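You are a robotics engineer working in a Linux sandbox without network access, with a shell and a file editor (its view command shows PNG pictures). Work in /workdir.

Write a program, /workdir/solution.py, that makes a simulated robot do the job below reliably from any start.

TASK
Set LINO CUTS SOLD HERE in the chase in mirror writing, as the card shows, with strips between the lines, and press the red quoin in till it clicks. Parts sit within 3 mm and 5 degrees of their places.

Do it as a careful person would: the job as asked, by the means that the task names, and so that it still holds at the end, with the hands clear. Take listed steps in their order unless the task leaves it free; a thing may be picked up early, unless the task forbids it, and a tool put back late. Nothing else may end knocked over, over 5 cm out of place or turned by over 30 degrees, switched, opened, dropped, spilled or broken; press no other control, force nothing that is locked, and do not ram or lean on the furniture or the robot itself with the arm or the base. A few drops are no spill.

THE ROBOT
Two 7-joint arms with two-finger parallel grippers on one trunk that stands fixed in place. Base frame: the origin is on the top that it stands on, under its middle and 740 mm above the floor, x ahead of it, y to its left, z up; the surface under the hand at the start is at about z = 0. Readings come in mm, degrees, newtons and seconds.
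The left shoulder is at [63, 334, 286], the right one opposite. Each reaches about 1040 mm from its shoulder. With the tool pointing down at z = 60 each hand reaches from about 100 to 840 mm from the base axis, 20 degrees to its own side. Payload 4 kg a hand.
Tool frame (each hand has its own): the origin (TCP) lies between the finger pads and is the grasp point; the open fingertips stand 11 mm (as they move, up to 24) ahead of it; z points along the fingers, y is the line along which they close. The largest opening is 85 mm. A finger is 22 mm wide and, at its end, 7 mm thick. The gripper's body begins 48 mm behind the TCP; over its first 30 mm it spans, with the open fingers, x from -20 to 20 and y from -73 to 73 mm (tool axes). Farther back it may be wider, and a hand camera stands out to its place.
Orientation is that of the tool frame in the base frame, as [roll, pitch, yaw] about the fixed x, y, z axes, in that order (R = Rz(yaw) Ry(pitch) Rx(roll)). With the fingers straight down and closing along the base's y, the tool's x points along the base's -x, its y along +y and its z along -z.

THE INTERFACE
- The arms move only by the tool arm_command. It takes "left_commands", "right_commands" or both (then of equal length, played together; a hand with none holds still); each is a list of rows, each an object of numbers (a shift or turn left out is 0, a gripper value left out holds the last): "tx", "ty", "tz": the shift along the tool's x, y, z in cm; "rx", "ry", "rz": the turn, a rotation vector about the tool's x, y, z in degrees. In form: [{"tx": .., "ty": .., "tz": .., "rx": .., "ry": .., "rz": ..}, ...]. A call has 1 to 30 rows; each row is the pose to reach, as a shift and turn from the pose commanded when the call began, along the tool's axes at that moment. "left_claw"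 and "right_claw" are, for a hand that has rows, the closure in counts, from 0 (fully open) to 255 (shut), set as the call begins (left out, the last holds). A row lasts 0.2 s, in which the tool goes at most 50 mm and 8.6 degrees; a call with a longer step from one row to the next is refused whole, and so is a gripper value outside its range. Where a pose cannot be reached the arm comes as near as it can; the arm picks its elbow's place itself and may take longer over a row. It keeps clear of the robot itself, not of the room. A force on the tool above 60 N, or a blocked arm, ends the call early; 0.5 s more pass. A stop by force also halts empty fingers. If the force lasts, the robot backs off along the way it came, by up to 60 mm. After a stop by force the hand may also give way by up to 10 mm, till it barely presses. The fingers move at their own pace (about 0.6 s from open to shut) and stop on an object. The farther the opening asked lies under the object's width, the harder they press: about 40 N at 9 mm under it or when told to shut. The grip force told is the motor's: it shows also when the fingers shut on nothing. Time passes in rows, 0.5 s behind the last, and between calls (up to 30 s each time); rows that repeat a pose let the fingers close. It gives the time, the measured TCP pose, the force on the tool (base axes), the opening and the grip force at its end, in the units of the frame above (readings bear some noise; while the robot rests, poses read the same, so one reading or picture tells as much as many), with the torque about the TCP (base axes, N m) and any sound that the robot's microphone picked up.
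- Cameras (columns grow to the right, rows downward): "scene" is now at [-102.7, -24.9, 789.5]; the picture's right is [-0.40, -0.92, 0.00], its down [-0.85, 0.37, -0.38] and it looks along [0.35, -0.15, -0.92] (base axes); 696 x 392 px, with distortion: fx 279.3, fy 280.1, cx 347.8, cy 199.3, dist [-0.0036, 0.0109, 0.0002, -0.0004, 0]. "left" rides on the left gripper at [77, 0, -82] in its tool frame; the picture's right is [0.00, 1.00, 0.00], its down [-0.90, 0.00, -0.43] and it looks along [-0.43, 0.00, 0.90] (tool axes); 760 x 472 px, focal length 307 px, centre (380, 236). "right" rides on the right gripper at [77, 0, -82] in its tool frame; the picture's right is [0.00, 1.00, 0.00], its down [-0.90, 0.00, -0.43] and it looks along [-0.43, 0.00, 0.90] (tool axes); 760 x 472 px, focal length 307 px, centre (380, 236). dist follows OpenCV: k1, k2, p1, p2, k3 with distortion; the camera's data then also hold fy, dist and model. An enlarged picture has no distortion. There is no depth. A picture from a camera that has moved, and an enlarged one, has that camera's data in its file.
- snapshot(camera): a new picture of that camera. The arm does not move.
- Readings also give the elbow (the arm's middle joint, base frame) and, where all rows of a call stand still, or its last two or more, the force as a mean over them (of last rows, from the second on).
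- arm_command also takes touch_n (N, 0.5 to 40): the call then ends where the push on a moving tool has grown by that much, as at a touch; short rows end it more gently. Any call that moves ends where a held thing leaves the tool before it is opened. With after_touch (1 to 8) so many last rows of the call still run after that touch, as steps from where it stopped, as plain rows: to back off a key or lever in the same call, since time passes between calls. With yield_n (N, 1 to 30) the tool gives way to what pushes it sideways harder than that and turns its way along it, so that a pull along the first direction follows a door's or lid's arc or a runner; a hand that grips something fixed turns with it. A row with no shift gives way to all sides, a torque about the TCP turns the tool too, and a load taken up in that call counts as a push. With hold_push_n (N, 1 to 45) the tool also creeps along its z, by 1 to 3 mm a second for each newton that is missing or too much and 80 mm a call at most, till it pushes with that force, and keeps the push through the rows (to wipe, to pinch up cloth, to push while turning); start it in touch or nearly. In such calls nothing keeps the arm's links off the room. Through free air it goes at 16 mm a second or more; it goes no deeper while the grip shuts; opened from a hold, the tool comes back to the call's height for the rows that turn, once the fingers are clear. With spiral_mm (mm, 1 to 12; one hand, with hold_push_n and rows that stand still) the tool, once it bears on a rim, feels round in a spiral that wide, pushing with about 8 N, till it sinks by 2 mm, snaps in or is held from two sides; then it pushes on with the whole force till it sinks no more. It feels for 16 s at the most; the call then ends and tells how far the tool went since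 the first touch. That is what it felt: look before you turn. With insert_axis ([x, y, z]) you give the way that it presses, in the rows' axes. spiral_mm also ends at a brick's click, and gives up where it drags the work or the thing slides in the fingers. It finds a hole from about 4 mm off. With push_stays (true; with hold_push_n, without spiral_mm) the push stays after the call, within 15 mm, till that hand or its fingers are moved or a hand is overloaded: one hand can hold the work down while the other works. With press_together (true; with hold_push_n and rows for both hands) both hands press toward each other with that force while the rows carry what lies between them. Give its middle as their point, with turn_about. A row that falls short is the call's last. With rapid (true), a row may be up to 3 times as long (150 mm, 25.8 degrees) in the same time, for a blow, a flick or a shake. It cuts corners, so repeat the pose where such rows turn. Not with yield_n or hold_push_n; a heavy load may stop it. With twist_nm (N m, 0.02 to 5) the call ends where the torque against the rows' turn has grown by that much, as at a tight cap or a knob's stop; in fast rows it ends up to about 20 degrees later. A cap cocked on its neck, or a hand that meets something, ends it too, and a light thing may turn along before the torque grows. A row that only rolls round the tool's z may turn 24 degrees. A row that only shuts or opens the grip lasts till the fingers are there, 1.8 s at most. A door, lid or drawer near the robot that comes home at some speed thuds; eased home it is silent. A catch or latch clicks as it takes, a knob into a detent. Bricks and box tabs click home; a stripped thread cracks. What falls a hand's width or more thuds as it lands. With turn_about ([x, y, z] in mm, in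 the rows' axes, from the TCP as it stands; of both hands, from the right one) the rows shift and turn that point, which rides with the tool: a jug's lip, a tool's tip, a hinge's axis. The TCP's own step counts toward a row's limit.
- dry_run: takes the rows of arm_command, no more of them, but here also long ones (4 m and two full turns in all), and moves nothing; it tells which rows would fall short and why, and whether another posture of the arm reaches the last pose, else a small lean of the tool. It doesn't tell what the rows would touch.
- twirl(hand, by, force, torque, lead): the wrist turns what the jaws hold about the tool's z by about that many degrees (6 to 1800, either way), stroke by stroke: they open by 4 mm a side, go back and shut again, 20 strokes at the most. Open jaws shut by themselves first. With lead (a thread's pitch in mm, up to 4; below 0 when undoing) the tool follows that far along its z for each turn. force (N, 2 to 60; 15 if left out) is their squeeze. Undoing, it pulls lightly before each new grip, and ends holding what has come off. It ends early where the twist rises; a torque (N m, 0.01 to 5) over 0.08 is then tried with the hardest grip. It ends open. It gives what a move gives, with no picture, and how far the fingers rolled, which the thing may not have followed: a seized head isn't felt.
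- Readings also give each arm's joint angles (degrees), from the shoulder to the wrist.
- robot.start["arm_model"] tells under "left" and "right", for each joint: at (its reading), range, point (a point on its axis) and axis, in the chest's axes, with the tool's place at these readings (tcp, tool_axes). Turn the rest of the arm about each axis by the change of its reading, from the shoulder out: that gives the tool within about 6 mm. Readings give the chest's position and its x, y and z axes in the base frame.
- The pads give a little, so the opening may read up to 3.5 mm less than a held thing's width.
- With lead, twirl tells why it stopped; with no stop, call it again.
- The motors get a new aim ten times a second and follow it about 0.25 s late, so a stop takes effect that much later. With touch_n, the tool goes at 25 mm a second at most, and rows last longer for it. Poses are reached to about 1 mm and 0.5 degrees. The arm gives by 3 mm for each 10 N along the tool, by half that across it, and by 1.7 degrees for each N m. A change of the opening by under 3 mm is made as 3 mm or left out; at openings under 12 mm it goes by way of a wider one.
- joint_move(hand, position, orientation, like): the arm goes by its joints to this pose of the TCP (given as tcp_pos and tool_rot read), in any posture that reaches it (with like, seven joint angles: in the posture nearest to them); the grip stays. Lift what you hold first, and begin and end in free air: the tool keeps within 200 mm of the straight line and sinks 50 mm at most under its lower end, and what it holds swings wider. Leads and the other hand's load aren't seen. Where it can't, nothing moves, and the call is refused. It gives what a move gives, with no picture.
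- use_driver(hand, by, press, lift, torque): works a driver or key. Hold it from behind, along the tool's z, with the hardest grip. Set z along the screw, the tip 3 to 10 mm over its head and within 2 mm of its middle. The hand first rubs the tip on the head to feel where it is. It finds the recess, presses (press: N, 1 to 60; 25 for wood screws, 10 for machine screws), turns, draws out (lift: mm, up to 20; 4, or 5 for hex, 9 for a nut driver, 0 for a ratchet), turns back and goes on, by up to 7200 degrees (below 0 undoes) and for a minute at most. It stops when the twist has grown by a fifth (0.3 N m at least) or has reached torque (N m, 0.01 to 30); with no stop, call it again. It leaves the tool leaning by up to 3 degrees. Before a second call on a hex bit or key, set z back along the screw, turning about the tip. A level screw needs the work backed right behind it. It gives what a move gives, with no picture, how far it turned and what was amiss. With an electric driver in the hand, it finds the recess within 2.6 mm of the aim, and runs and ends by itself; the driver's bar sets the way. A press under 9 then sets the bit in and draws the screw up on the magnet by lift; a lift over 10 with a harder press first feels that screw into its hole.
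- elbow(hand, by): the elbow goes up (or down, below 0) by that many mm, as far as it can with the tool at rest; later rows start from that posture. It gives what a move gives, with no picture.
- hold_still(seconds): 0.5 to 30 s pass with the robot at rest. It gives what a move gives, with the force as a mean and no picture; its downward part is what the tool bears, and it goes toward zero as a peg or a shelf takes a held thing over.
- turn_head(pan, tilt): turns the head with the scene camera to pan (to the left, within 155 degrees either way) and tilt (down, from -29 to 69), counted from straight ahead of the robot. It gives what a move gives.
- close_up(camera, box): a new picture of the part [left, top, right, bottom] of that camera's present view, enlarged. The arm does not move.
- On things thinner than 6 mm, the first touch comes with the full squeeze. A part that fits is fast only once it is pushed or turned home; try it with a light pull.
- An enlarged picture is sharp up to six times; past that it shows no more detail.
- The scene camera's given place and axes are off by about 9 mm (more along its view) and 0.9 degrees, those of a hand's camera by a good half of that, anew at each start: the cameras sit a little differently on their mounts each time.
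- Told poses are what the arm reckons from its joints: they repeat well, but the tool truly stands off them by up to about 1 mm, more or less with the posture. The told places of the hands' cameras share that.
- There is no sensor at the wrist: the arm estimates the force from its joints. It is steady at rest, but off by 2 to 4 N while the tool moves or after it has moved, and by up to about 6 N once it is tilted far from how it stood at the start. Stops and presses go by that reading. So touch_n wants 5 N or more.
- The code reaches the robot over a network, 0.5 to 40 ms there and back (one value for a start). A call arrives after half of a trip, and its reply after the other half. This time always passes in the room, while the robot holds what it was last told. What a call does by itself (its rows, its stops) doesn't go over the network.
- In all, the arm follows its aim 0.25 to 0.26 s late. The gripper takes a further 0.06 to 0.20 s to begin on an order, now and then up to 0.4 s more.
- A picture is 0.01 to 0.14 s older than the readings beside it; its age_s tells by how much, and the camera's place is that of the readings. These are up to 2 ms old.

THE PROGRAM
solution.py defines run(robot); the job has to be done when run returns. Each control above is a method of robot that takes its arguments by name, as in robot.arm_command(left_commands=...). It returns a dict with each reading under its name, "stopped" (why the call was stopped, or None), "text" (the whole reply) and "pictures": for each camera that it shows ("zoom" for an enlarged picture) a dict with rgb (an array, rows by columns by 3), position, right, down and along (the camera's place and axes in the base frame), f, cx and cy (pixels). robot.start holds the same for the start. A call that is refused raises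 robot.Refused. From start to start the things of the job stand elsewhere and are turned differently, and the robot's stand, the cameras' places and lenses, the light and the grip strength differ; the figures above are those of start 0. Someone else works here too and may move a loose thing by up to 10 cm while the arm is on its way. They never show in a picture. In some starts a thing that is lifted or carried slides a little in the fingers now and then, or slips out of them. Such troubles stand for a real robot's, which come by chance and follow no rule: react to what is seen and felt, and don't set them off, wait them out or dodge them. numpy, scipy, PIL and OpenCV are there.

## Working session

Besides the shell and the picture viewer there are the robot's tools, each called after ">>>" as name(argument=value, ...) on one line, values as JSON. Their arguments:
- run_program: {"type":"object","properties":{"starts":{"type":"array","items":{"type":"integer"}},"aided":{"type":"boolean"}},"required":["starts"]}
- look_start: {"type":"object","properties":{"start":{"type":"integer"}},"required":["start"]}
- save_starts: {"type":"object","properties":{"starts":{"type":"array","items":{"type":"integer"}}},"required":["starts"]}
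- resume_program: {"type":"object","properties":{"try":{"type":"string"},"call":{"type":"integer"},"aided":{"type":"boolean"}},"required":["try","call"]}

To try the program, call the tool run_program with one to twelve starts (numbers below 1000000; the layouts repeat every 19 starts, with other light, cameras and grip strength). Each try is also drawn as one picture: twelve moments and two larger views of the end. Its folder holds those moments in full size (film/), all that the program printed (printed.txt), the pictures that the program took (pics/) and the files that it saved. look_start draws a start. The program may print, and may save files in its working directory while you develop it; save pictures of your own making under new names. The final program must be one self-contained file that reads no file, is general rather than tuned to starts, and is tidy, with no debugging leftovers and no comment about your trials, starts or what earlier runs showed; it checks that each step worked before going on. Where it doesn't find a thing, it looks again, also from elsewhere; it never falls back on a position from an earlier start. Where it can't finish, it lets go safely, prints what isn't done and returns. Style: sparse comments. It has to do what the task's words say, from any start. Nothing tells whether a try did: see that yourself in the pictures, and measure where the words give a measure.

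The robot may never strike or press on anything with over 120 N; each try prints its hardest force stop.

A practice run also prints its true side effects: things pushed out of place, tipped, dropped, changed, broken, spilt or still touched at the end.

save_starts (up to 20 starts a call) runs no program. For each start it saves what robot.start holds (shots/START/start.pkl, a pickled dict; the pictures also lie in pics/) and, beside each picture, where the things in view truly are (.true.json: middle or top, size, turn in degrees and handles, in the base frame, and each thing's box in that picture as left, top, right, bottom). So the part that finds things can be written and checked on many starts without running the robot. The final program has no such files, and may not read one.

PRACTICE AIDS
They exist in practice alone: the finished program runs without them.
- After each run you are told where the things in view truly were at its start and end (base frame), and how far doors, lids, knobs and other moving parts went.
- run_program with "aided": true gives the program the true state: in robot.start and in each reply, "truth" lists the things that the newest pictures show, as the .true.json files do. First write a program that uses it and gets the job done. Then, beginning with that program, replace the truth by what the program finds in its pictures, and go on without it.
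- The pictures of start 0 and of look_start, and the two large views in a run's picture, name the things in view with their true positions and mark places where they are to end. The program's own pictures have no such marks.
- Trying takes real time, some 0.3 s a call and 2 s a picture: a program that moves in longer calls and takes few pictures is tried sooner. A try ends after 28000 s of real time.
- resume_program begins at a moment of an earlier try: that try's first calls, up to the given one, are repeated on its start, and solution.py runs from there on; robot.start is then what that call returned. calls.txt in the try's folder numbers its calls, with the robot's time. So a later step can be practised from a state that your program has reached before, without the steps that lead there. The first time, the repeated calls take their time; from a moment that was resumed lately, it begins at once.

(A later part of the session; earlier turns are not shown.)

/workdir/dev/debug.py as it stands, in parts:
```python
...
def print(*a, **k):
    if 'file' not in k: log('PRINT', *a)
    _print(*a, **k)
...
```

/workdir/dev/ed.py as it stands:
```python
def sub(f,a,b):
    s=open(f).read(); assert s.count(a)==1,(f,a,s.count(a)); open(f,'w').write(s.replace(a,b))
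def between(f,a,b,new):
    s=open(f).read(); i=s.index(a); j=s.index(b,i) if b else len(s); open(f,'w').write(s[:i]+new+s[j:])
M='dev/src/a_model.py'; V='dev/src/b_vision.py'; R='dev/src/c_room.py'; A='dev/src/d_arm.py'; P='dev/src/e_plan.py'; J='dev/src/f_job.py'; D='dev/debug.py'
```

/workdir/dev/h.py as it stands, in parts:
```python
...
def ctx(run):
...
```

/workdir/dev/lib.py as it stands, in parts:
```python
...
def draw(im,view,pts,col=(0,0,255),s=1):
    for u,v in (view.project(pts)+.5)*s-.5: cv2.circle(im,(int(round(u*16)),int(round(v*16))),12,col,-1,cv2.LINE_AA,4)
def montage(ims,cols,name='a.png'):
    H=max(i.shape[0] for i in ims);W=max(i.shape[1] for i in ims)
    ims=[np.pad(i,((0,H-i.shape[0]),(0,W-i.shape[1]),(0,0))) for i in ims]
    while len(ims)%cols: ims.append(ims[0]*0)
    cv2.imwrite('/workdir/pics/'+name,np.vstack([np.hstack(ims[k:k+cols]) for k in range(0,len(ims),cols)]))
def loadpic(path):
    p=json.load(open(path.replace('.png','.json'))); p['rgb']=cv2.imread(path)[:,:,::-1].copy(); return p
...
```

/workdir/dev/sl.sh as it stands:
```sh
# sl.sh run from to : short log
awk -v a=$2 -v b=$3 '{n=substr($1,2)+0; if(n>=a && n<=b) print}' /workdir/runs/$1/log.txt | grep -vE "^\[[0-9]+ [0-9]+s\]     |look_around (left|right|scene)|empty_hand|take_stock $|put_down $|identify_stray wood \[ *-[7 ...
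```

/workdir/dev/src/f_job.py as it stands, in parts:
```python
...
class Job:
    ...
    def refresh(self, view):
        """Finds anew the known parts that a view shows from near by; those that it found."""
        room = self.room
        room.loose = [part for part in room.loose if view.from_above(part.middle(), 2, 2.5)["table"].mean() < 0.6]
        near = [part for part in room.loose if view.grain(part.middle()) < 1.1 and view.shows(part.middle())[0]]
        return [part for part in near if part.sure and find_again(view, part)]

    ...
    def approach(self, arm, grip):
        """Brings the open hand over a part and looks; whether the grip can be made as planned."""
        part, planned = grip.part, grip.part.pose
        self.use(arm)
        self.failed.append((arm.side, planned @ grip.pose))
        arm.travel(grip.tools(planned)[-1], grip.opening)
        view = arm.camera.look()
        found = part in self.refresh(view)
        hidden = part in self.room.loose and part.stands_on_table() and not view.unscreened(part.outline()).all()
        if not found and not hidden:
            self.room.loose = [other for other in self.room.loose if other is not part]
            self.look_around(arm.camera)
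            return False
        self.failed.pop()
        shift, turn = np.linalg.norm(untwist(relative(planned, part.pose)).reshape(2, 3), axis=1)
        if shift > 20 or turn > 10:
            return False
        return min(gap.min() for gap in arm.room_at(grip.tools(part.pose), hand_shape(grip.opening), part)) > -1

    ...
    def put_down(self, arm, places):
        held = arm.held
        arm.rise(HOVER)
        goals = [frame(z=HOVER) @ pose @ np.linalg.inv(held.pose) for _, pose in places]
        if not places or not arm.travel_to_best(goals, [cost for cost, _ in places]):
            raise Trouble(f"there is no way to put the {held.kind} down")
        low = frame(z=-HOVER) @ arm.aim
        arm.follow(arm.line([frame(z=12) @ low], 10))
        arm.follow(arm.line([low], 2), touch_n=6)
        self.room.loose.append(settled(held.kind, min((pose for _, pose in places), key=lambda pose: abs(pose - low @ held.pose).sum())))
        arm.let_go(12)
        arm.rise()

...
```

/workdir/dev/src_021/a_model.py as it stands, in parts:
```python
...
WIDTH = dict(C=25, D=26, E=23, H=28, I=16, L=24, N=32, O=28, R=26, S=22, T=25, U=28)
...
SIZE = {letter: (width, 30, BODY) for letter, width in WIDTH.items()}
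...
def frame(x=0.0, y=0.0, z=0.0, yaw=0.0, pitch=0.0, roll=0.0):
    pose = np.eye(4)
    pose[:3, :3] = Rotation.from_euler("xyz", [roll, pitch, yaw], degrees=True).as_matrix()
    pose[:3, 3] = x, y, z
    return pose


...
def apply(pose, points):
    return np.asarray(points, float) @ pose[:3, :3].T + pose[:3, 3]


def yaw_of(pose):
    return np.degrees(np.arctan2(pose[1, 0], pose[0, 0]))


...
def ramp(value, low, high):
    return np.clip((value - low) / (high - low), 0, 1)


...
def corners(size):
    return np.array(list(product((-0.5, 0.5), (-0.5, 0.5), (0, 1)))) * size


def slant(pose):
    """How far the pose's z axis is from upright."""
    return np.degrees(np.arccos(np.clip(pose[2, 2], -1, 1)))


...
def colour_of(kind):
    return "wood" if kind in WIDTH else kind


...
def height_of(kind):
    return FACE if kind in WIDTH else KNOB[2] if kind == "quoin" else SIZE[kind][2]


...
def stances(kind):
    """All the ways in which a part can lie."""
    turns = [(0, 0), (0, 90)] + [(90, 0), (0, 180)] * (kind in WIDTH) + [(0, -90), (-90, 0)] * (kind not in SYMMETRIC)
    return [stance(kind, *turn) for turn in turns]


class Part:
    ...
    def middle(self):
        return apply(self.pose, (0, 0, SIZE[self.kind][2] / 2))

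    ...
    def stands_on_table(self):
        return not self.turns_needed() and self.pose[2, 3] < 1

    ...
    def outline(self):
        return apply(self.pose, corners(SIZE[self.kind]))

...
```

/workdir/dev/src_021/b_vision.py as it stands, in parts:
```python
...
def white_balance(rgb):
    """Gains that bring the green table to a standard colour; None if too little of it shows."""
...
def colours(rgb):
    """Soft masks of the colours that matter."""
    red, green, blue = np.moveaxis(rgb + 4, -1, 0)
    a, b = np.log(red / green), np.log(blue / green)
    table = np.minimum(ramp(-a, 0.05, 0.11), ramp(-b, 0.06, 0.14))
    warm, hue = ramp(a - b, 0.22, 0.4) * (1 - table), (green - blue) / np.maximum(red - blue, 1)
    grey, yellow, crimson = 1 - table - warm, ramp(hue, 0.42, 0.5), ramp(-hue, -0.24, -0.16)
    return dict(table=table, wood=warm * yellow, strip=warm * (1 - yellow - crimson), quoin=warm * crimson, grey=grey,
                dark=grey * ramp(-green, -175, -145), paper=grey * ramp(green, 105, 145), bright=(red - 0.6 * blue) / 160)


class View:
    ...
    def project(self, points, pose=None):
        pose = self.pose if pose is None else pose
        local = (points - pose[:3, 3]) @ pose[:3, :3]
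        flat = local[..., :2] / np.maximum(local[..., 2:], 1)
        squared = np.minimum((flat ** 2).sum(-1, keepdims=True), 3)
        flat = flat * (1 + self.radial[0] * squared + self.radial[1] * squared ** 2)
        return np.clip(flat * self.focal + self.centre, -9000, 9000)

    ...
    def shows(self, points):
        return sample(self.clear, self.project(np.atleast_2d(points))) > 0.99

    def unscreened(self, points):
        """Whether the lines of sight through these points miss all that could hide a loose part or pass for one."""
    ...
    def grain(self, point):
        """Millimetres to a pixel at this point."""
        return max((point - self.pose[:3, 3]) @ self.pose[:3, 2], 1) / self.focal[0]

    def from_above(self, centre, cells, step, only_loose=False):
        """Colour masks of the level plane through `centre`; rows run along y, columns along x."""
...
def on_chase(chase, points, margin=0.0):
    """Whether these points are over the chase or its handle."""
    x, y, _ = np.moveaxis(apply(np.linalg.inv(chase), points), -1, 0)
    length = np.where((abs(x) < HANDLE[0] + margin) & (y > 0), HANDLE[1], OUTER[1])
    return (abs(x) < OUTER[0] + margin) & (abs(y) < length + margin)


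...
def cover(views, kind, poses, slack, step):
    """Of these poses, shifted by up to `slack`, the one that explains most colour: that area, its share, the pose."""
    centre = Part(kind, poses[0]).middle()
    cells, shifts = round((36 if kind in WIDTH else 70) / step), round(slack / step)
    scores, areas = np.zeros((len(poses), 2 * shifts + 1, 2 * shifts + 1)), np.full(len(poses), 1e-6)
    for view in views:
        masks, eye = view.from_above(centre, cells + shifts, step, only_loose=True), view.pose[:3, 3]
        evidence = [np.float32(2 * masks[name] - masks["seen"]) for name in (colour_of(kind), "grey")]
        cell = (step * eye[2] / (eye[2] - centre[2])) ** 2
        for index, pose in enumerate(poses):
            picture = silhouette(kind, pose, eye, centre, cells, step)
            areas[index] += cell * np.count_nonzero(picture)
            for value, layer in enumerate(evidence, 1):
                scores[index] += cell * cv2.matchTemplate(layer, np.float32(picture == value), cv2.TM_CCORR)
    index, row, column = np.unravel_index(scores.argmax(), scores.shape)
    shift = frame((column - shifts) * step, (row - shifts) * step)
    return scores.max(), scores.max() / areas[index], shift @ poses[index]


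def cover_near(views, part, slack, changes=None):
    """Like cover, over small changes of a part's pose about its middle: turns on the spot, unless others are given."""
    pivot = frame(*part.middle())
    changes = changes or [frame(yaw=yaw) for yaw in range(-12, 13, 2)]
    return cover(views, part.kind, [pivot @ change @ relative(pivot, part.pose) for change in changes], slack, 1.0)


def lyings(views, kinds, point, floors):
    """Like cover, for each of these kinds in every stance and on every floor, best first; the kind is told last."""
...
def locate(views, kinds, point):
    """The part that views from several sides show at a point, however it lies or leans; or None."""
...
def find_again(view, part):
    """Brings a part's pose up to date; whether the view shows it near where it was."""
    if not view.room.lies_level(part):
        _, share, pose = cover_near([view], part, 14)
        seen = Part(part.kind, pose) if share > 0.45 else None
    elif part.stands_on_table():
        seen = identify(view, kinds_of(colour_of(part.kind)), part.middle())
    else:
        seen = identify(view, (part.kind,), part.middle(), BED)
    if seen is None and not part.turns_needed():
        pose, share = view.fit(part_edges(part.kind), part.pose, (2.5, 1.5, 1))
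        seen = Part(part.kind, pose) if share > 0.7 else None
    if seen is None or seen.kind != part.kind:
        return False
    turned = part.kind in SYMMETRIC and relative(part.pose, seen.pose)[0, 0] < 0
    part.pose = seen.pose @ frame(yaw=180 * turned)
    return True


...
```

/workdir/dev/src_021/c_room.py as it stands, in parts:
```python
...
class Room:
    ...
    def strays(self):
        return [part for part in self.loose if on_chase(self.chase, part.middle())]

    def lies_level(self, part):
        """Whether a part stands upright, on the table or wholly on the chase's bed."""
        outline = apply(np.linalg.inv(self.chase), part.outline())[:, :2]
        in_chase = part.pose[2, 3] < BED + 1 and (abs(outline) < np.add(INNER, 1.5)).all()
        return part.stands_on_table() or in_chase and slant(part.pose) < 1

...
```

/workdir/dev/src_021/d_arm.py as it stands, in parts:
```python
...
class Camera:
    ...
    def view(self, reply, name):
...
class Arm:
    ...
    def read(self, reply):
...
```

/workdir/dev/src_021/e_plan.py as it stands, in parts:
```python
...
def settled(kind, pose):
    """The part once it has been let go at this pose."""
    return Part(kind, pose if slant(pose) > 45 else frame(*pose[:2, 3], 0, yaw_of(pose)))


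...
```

```bash
cd /workdir; cat > dev/t50.py <<'EOF'
exec(open('/workdir/dev/h.py').read())
ims=[]
def show(v,part,col=(0,0,255)):
    im=np.clip(v.rgb,0,255).astype(np.uint8)[:,:,::-1].copy()
    im[v.clear<.5]//=2
    c=v.project(part.middle()[None])[0].astype(int); s=4; h=60
    big=cv2.resize(im,None,fx=s,fy=s,interpolation=cv2.INTER_CUBIC)
    draw(big,v,apply(part.pose,corners((*SIZE[part.kind][:2],height_of(part.kind)))),col,s)
    big=np.pad(big,((h*s,h*s),(h*s,h*s),(0,0)))
    return big[c[1]*s:(c[1]+2*h)*s,c[0]*s:(c[0]+2*h)*s]
C=ctx('026_start4')
print([ (k,f.split('/')[-1]) for k,f in C['M'].items() if 228<k<330])
def pose_from(kind,mid,z):
    best=None
    for st in stances(kind):
        for yaw in range(360):
            p=frame(yaw=yaw)@st
            if abs(Part(kind,p).middle()[2]-mid[2])<.6:
                d=np.linalg.norm(p[:3,2]-z)
                if best is None or d<best[0]: best=(d,p)
    p=best[1]; return frame(*(np.array(mid)-Part(kind,p).middle()))@p
part=Part('C',pose_from('C',[268.8,-298.5,15],[.37,-.93,0]))
for k in [k for k in C['M'] if 240<k<330 and 'zoom' not in C['M'][k]]:
    v,t=C['view'](k)
    a,share,pose=cover_near([v],part,14)
    print(k,v.grain(part.middle()),v.shows(part.middle()),v.from_above(part.middle(),2,2.5)['table'].mean(),share,Part('C',pose).middle(),v.unscreened(part.outline()))
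    ims.append(show(v,part))
montage(ims,4)
EOF
python3 dev/t50.py
```

```text
[(229, '265_zoom.png'), (231, '267_left.png'), (233, '269_left.png'), (235, '271_left.png'), (239, '276_left.png'), (245, '283_scene.png'), (254, '292_right.png'), (255, '293_right.png'), (256, '294_zoom.png'), (257, '295_zoom.png'), (265, '303_right.png'), (270, '309_right.png'), (278, '317_right.png'), (281, '320_right.png'), (285, '325_scene.png'), (294, '334_right.png'), (295, '335_right.png'), (296, '336_zoom.png'), (297, '337_zoom.png'), (302, '342_right.png'), (306, '346_right.png'), (317, '358_right.png'), (320, '361_right.png'), (324, '366_scene.png')]
245 2.9655876119117046 [ True] 0.0 0.9765600233178077 [ 269.8 -300.5   15. ] [ True  True  True  True  True  True  True  True]
254 0.5061358466664722 [ True] 0.0 0.02343927405910619 [ 268.8 -297.5   15. ] [ True  True  True  True  True  True  True  True]
255 0.5061358822952882 [ True] 0.0 0.029721800454492936 [ 268.8 -297.5   15. ] [ True  True  True  True  True  True  True  True]
265 0.6132696818338044 [ True] 0.0 0.8029037909980844 [ 267.8 -298.5   15. ] [ True  True  True  True  True  True  True  True]
270 0.6133601382992944 [ True] 0.0 0.746476341883351 [ 267.8 -297.5   15. ] [ True  True  True  True  True  True  True  True]
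278 0.6131409907289953 [ True] 0.0 0.85468524521129 [ 266.8 -299.5   15. ] [ True  True  True  True  True  True  True  True]
281 0.6149858194968904 [ True] 0.0 0.9502325790724581 [ 267.8 -299.5   15. ] [ True  True  True  True  True  True  True  True]
285 2.9655876119117046 [ True] 0.0 0.9798982265433128 [ 269.8 -300.5   15. ] [ True  True  True  True  True  True  True  True]
294 0.47022369096092864 [ True] 0.0 0.37518386506774065 [ 269.8 -298.5   15. ] [ True  True  True  True  True  True  True  True]
295 0.4702325707823563 [ True] 0.0 0.38573116435774196 [ 269.8 -298.5   15. ] [ True  True  True  True  True  True  True  True]
302 0.6125771288992522 [ True] 0.0 0.8901625765969882 [ 267.8 -298.5   15. ] [ True  True  True  True  True  True  True  True]
306 0.6097793416062688 [ True] 0.0 0.6510369815333946 [ 267.8 -298.5   15. ] [ True  True  True  True  True  True  True  True]
317 0.6139955850371451 [ True] 0.0 0.8453819432928663 [ 267.8 -299.5   15. ] [ True  True  True  True  True  True  True  True]
320 0.6177238682291238 [ True] 0.0 0.9365537046083545 [ 267.8 -299.5   15. ] [ True  True  True  True  True  True  True  True]
324 2.9655876119117046 [ True] 0.0 0.9757031629239146 [ 269.8 -300.5   15. ] [ True  True  True  True  True  True  True  True]
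```

View /workdir/pics/a.png

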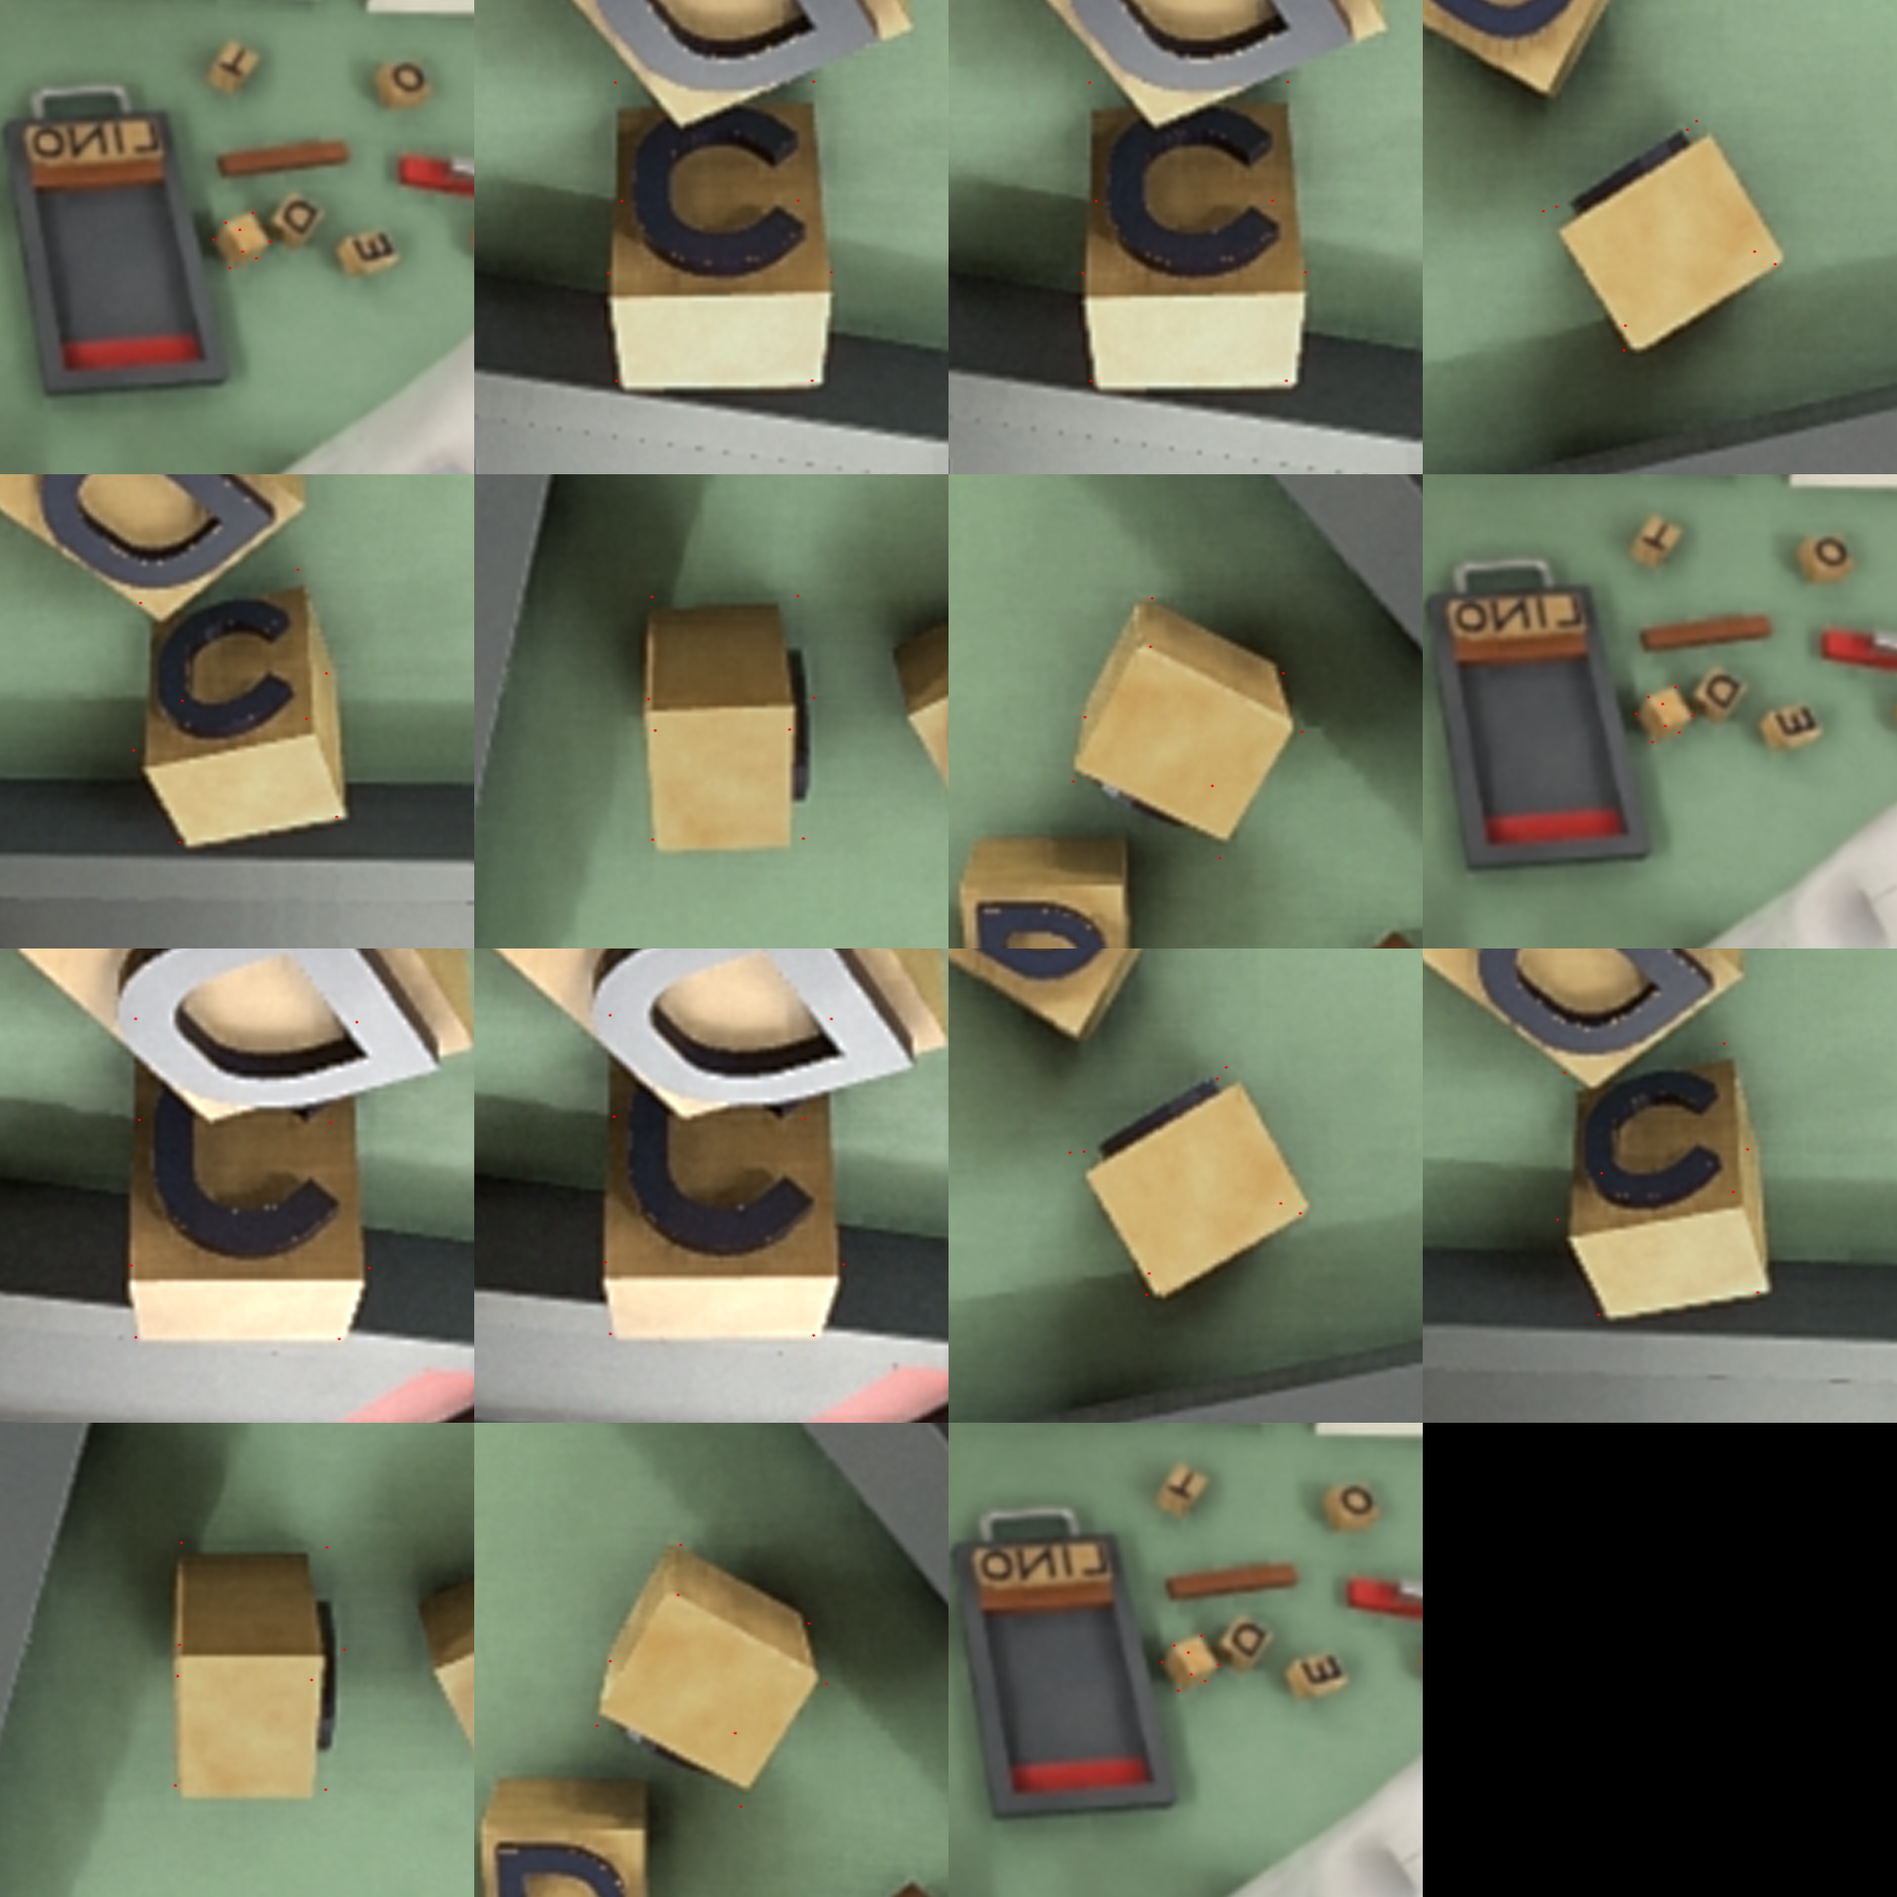

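```bash
cd /workdir; cat > dev/t51.py <<'EOF'
exec(open('/workdir/dev/t50.py').read().split("C=ctx")[0])
C=ctx('026_start17')
ks=[k for k in C['M'] if 215<k<=228 and 'zoom' not in C['M'][k]]
vs=[C['view'](k)[0] for k in ks]; print(ks)
pt=np.array([376.,2,13])
for r in lyings(vs,['I'],pt,(0,)): print(r[0],r[1],slant(r[2]),Part('I',r[2]).middle())
p=locate(vs,['I'],pt); print(p and (p.middle(),slant(p.pose)))
r=lyings(vs,['I'],pt,(0,))[0]
for v in vs: ims.append(show(v,Part('I',r[2])))
for v in vs:
    m=v.from_above(pt,40,1.0,True); ims.append(cv2.resize(np.uint8(255*np.dstack([m['grey'],m['table'],m['wood']]).clip(0,1)),(480,480),interpolation=0))
montage(ims,4)
EOF
python3 dev/t51.py
```

```text
[218, 220, 224, 228]
701.4139099648919 0.18324527395484816 0.0 [375.     2.07  10.  ]
68.2693582131837 0.017138026412308036 180.0 [375.     1.07  13.  ]
-263.5292855128024 -0.06257619834095157 89.99999999999999 [375.25   3.77   8.  ]
-403.16324207059955 -0.10911226514860937 89.99999999999999 [375.3    1.32  15.  ]
None
```

View /workdir/pics/a.png

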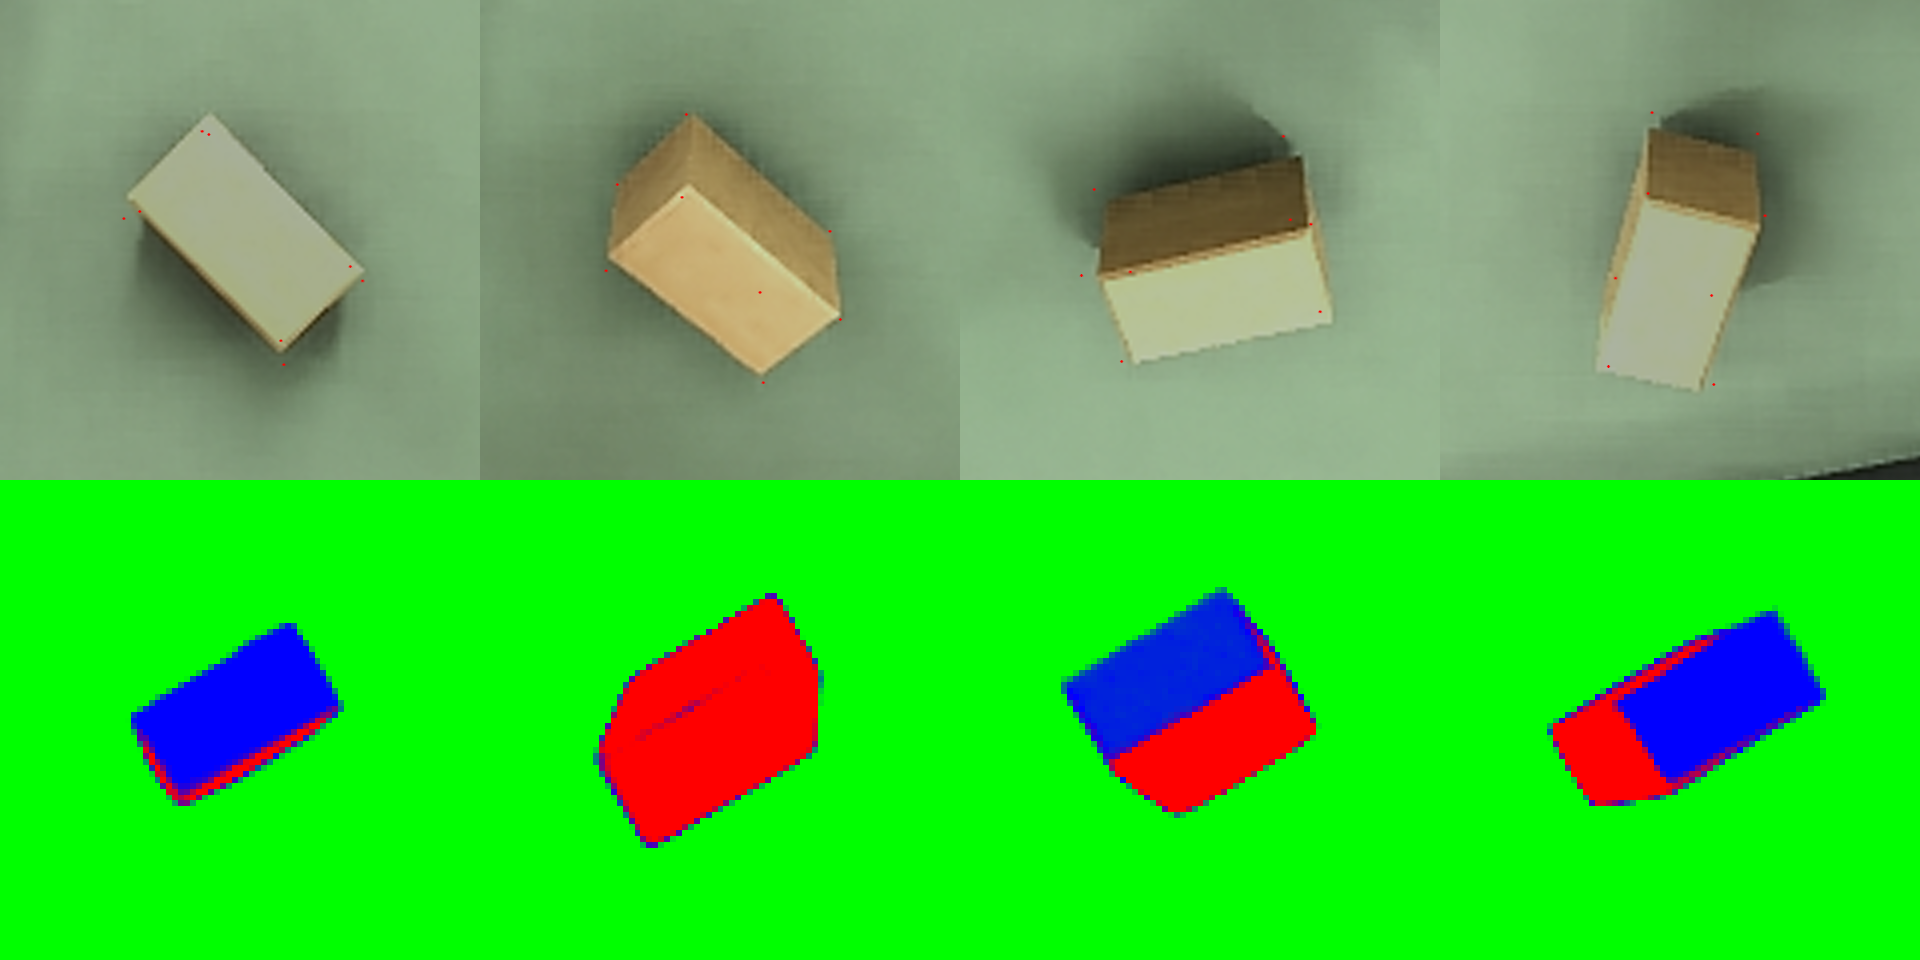

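```bash
cd /workdir; cat > dev/t52.py <<'EOF'
exec(open('/workdir/dev/h.py').read())
for run,ks,pt in (('026_start17',[218,220,224,228],[376,2,22]),('026_start4',[254,294,265],[268.8,-298.5,30])):
    C=ctx(run)
    for k in ks:
        v=C['view'](k)[0]; raw=loadpic(C['M'][k])['rgb']; u,w=v.project(np.array([pt],float))[0].astype(int)
        print(run,k,raw[w,u],v.rgb[w,u],white_balance(raw), 'clipped red share',(raw[...,0]>=250).mean())
EOF
python3 dev/t52.py; cat dev/t41.py | head -60
```

```text
026_start17 218 [255 255 200] [167.11 175.11 141.44] [0.66 0.69 0.71] clipped red share 0.020015611061552186
026_start17 220 [253 210 135] [202.1  175.   116.76] [0.8  0.83 0.86] clipped red share 0.07222903657448707
026_start17 224 [255 255 196] [183.11 194.29 152.98] [0.72 0.76 0.78] clipped red share 0.01842662801070473
026_start17 228 [255 254 202] [171.27 179.03 146.91] [0.67 0.7  0.73] clipped red share 0.10586808652988403
026_start4 254 [237 227 184] [220.66 218.8  182.57] [0.93 0.96 0.99] clipped red share 0.017509478144513826
026_start4 294 [237 213 172] [264.42 243.43 207.7 ] [1.12 1.14 1.21] clipped red share 0.048335749330954504
026_start4 265 [241 205 133] [208.56 183.24 122.47] [0.87 0.89 0.92] clipped red share 0.02569692239072257
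exec(open('/workdir/dev/h.py').read())
# every drop of run 020 that left a part tipped or on the chase: all hand views until the next grip
tot=0
for d in sorted(glob.glob('/workdir/runs/020_*')):
    run=d.split('/')[-1]; C=ctx(run); L=C['L']
    for i,l in enumerate(L):
        m=re.match(r'\[(\d+) .*DROP (\w+) ',l)
        if not m: continue
        c0,kind=int(m[1]),m[2]
        rest=L[i+1:]; end=next((int(x[1:].split()[0]) for x in rest if "'touch_n': 8" in x),10**6)
        stock=next((k for k,x in enumerate(rest) if 'take_stock ->' in x),None)
        T=[x for x in rest[stock:stock+5] if 'TRUTH' in x]
        guess=[x for x in rest[:stock+1] if 'identify_stray -> '+kind in x]
        if not guess and not(run=='020_start14'): continue
        if guess: p=np.array(re.search(r'\[([^\[]*)\] slant',guess[-1])[1].split(),float)[:3]
        T=[(np.array(eval(re.search(r'(\[[^\[]*\]) (\S+) \[',x[8:])[1])),re.search(r'\] (\S+) \[',x[14:])[1]) for x in T]
        if not guess: p=T[0][0]
        t=min(T,key=lambda t:np.linalg.norm(t[0]-p)) if T else (p,None)
        if np.linalg.norm(t[0]-p)>50: t=(p,None)
        calls=[k for k in C['M'] if c0<k<end and 'zoom' not in C['M'][k] and 'scene' not in C['M'][k]][:4]
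        if run=='020_start13': continue
        RM=C['room']; slots=layout(); RM.done=slots[:int(rest[stock].split()[-1])]
        views=[C['view'](k)[0] for k in calls]; views=[v for v in views if v.shows(t[0])[0]]
        if not views: continue
        t0=time.time(); part=locate(views,[kind],np.r_[t[0][:2]+(6,-5),12])
        mid=part and apply(part.pose,(0,0,height_of(kind)/2))
        print(run,c0,kind,len(views),'truth',t[0],t[1],'err',part and (mid-t[0]).round(1),part and f'slant {slant(part.pose):.0f} z {part.pose[:3,2]} yaw {yaw_of(part.pose):.0f}',f'{time.time()-t0:.1f}s',flush=True)
```

```bash
cd /workdir; cat > /tmp/e1.py <<'EOF'
exec(open('/workdir/dev/ed.py').read())
sub(V,'''    return dict(table=table, wood=warm * yellow, strip=warm * (1 - yellow - crimson), quoin=warm * crimson, grey=grey,
                dark=grey * ramp(-green, -175, -145), paper=grey * ramp(green, 105, 145), bright=(red - 0.6 * blue) / 160)''',
'''    return dict(table=table, wood=warm * yellow, strip=warm * (1 - yellow - crimson), quoin=warm * crimson, grey=grey,
                dark=grey * ramp(-green, -175, -145), paper=grey * ramp(green, 105, 145), bright=(red - 0.6 * blue) / 160,
                glare=grey * ramp(green, 130, 160) * ramp(a - b, 0.07, 0.14))''')
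sub(V,'''        evidence = [np.float32(2 * masks[name] - masks["seen"]) for name in (colour_of(kind), "grey")]
''','''        glare = masks["glare"] * (kind in WIDTH)
        evidence = [np.float32(2 * mask - masks["seen"]) for mask in (masks[colour_of(kind)] + glare, masks["grey"] - glare)]
''')
sub(R,'''        return [part for part in self.loose if on_chase(self.chase, part.middle())]''',
'''        return [part for part in self.loose if on_chase(self.chase, [part.middle(), *part.outline()], -3).any()]''')
sub(J,'''        found = part in self.refresh(view)
        hidden = part in self.room.loose and part.stands_on_table() and not view.unscreened(part.outline()).all()
        if not found and not hidden:
''','''        found = part in self.refresh(view)
        trusted = not self.room.lies_level(part) or part.stands_on_table() and not view.unscreened(part.outline()).all()
        if not found and not (trusted and part in self.room.loose):
''')
sub(V,'seen = Part(part.kind, pose) if share > 0.45 else None','seen = Part(part.kind, pose) if share > 0.6 else None')
sub(J,'''        self.room.loose.append(settled(held.kind, min((pose for _, pose in places), key=lambda pose: abs(pose - low @ held.pose).sum())))
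''','''        reached = min((pose for _, pose in places), key=lambda pose: abs(pose - low @ held.pose).sum())
        self.room.loose.append(settled(held.kind, reached))
''')
sub(P,'''    return Part(kind, pose if slant(pose) > 45 else frame(*pose[:2, 3], 0, yaw_of(pose)))''',
'''    return Part(kind, pose, sure=False) if slant(pose) > 45 else Part(kind, frame(*pose[:2, 3], 0, yaw_of(pose)))''')
EOF
python3 /tmp/e1.py; python3 dev/t51.py;  python3 dev/t50.py | tail -16; bash dev/sl.sh 026_start7 400 900 220 | tail -40
```

```text
[218, 220, 224, 228]
3231.0315039966695 0.8111033222486181 180.0 [375.     1.07  13.  ]
2361.7990105854956 0.565993231187673 89.99999999999999 [376.25   1.77   8.  ]
2107.6570942760904 0.5745688231045322 89.99999999999999 [374.41   0.56  15.  ]
1815.916466388764 0.47637074157423925 0.0 [375.     1.07  10.  ]
(array([375.  ,   1.07,  13.  ]), np.float64(180.0))
[(229, '265_zoom.png'), (231, '267_left.png'), (233, '269_left.png'), (235, '271_left.png'), (239, '276_left.png'), (245, '283_scene.png'), (254, '292_right.png'), (255, '293_right.png'), (256, '294_zoom.png'), (257, '295_zoom.png'), (265, '303_right.png'), (270, '309_right.png'), (278, '317_right.png'), (281, '320_right.png'), (285, '325_scene.png'), (294, '334_right.png'), (295, '335_right.png'), (296, '336_zoom.png'), (297, '337_zoom.png'), (302, '342_right.png'), (306, '346_right.png'), (317, '358_right.png'), (320, '361_right.png'), (324, '366_scene.png')]
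245 2.9655876119117046 [ True] 0.0 0.978437903917238 [ 270.8 -301.5   15. ] [ True  True  True  True  True  True  True  True]
254 0.5061358466664722 [ True] 0.0 0.8416438541188245 [ 267.8 -297.5   15. ] [ True  True  True  True  True  True  True  True]
255 0.5061358822952882 [ True] 0.0 0.845587552592302 [ 267.8 -297.5   15. ] [ True  True  True  True  True  True  True  True]
265 0.6132696818338044 [ True] 0.0 0.8144405670841206 [ 267.8 -298.5   15. ] [ True  True  True  True  True  True  True  True]
270 0.6133601382992944 [ True] 0.0 0.8613370857791272 [ 267.8 -297.5   15. ] [ True  True  True  True  True  True  True  True]
278 0.6131409907289953 [ True] 0.0 0.8993061058840618 [ 266.8 -299.5   15. ] [ True  True  True  True  True  True  True  True]
281 0.6149858194968904 [ True] 0.0 0.9580338768356709 [ 267.8 -299.5   15. ] [ True  True  True  True  True  True  True  True]
285 2.9655876119117046 [ True] 0.0 0.9728322054269963 [ 270.8 -300.5   15. ] [ True  True  True  True  True  True  True  True]
294 0.47022369096092864 [ True] 0.0 0.7271676392474896 [ 267.8 -296.5   15. ] [ True  True  True  True  True  True  True  True]
295 0.4702325707823563 [ True] 0.0 0.7350116440711805 [ 267.8 -296.5   15. ] [ True  True  True  True  True  True  True  True]
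302 0.6125771288992522 [ True] 0.0 0.9008376749923134 [ 267.8 -298.5   15. ] [ True  True  True  True  True  True  True  True]
306 0.6097793416062688 [ True] 0.0 0.8647290279413258 [ 267.8 -298.5   15. ] [ True  True  True  True  True  True  True  True]
317 0.6139955850371451 [ True] 0.0 0.886706990205245 [ 266.8 -299.5   15. ] [ True  True  True  True  True  True  True  True]
320 0.6177238682291238 [ True] 0.0 0.9523715943240784 [ 267.8 -299.5   15. ] [ True  True  True  True  True  True  True  True]
324 2.9655876119117046 [ True] 0.0 0.9783277822862138 [ 270.8 -301.5   15. ] [ True  True  True  True  True  True  True  True]
644 HELD later D [-0.27 0.15 0.06 0.09 -0.11 -0.07] [0.87, 0.88, 0.25, 0.18, 0.23, 0.22, 0.09, 0.12]
649 SET D [ 0.11 -0.18 -0.15] 0.92 
649 approach left strip [384.5 416.6 -0. 109.1] tool [385. 414. 29. 109. 6. 2.] open 40
655 approach -> True [382.6 412.3 0. 109.6] slant 0.0
658 place strip
659 HELD first strip [ 0.81 -1.02 0. 0. -0. 0.15] [0.7]
664 HELD later strip [ 0.18 -0.04 0.44 -0.06 -0.23 0.07] [0.91, 0.93, 0.91, 0.93, 0.91, 0.7, 0.32, 0.3]
673 SET strip [-0. 0. 0.] 0 
673 approach left H [345.5 313. 0. 21.7] tool [ 346. 313. 37. -158. -0. 0.] open 54
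675 approach -> True [345.3 313.9 -0. 22.1] slant 0.0
678 place H
679 HELD first H [-0.26 -0.61 0. -0. -0. 0.28] [0.73]
685 HELD later H [-0.18 0.35 0.2 0.18 0.1 0.01] [0.79, 0.79, 0.23, 0.31, 0.31, 0.32, 0.11, 0.12]
690 SET H [-0.62 -0.29 0.23] 0.61 
690 approach left E [365.7 -81.5 0. 146.6] tool [366. -82. 38. -33. -3. -5.] open 54
695 approach -> True [364.2 -81.5 0. 146.8] slant 0.0
698 place E
699 HELD first E [ 0.72 -0.18 0. -0. -0. -0.03] [0.81]
704 DROP E 24 [ 24.1 -48.8 42.4 -8.7]
704 PRINT Trying again: (injected) E dropped.
711 identify_stray wood [126. 108. 12.]
711 identify_stray -> E [119.7 97.5 15. 4. ] slant 90.0
711 identify_stray strip [105. 102. 12.]
711 look_around -> 4 quoin(357,-320,-8,z11,s90) E(120,98,4,z15,s90) unclear [[105.0, 102.0]]
714 SET H [-0.39 -2.32 -2.81] 0.65 
717 identify_stray wood [117. 105. 12.]
717 identify_stray -> E [111.7 94.6 15. 8. ] slant 90.0
717 look_around -> 4 quoin(357,-320,-8,z11,s90) E(112,95,8,z15,s90) unclear [[-84.0, 66.0], [-81.0, 108.0], [-84.0, 153.0], [-81.0, 192.0], [-84.0, 240.0], [-81.0, 279.0], [-84.0, 318.0]]
717 take_stock -> done 16
717 survey E [110.26 104.52 15. ] slant 90
736 survey -> E [115.28 105.55 21. ] slant 90 z [-0.17 0.98 0. ]
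736 fetch E
749 approach left E [ 117. 95.7 21. -170. ] tool [116. 101. 45. 100. 15. 3.] open 47
753 approach -> False [ 115.3 96.6 21. -174. ] slant 90.0
753 fetch E
756 fetch E
757 fetch E
758 fetch E
759 fetch E
760 PRINT Not done: no hand can get at the E. Not in place: E, R, E, quoin.
```

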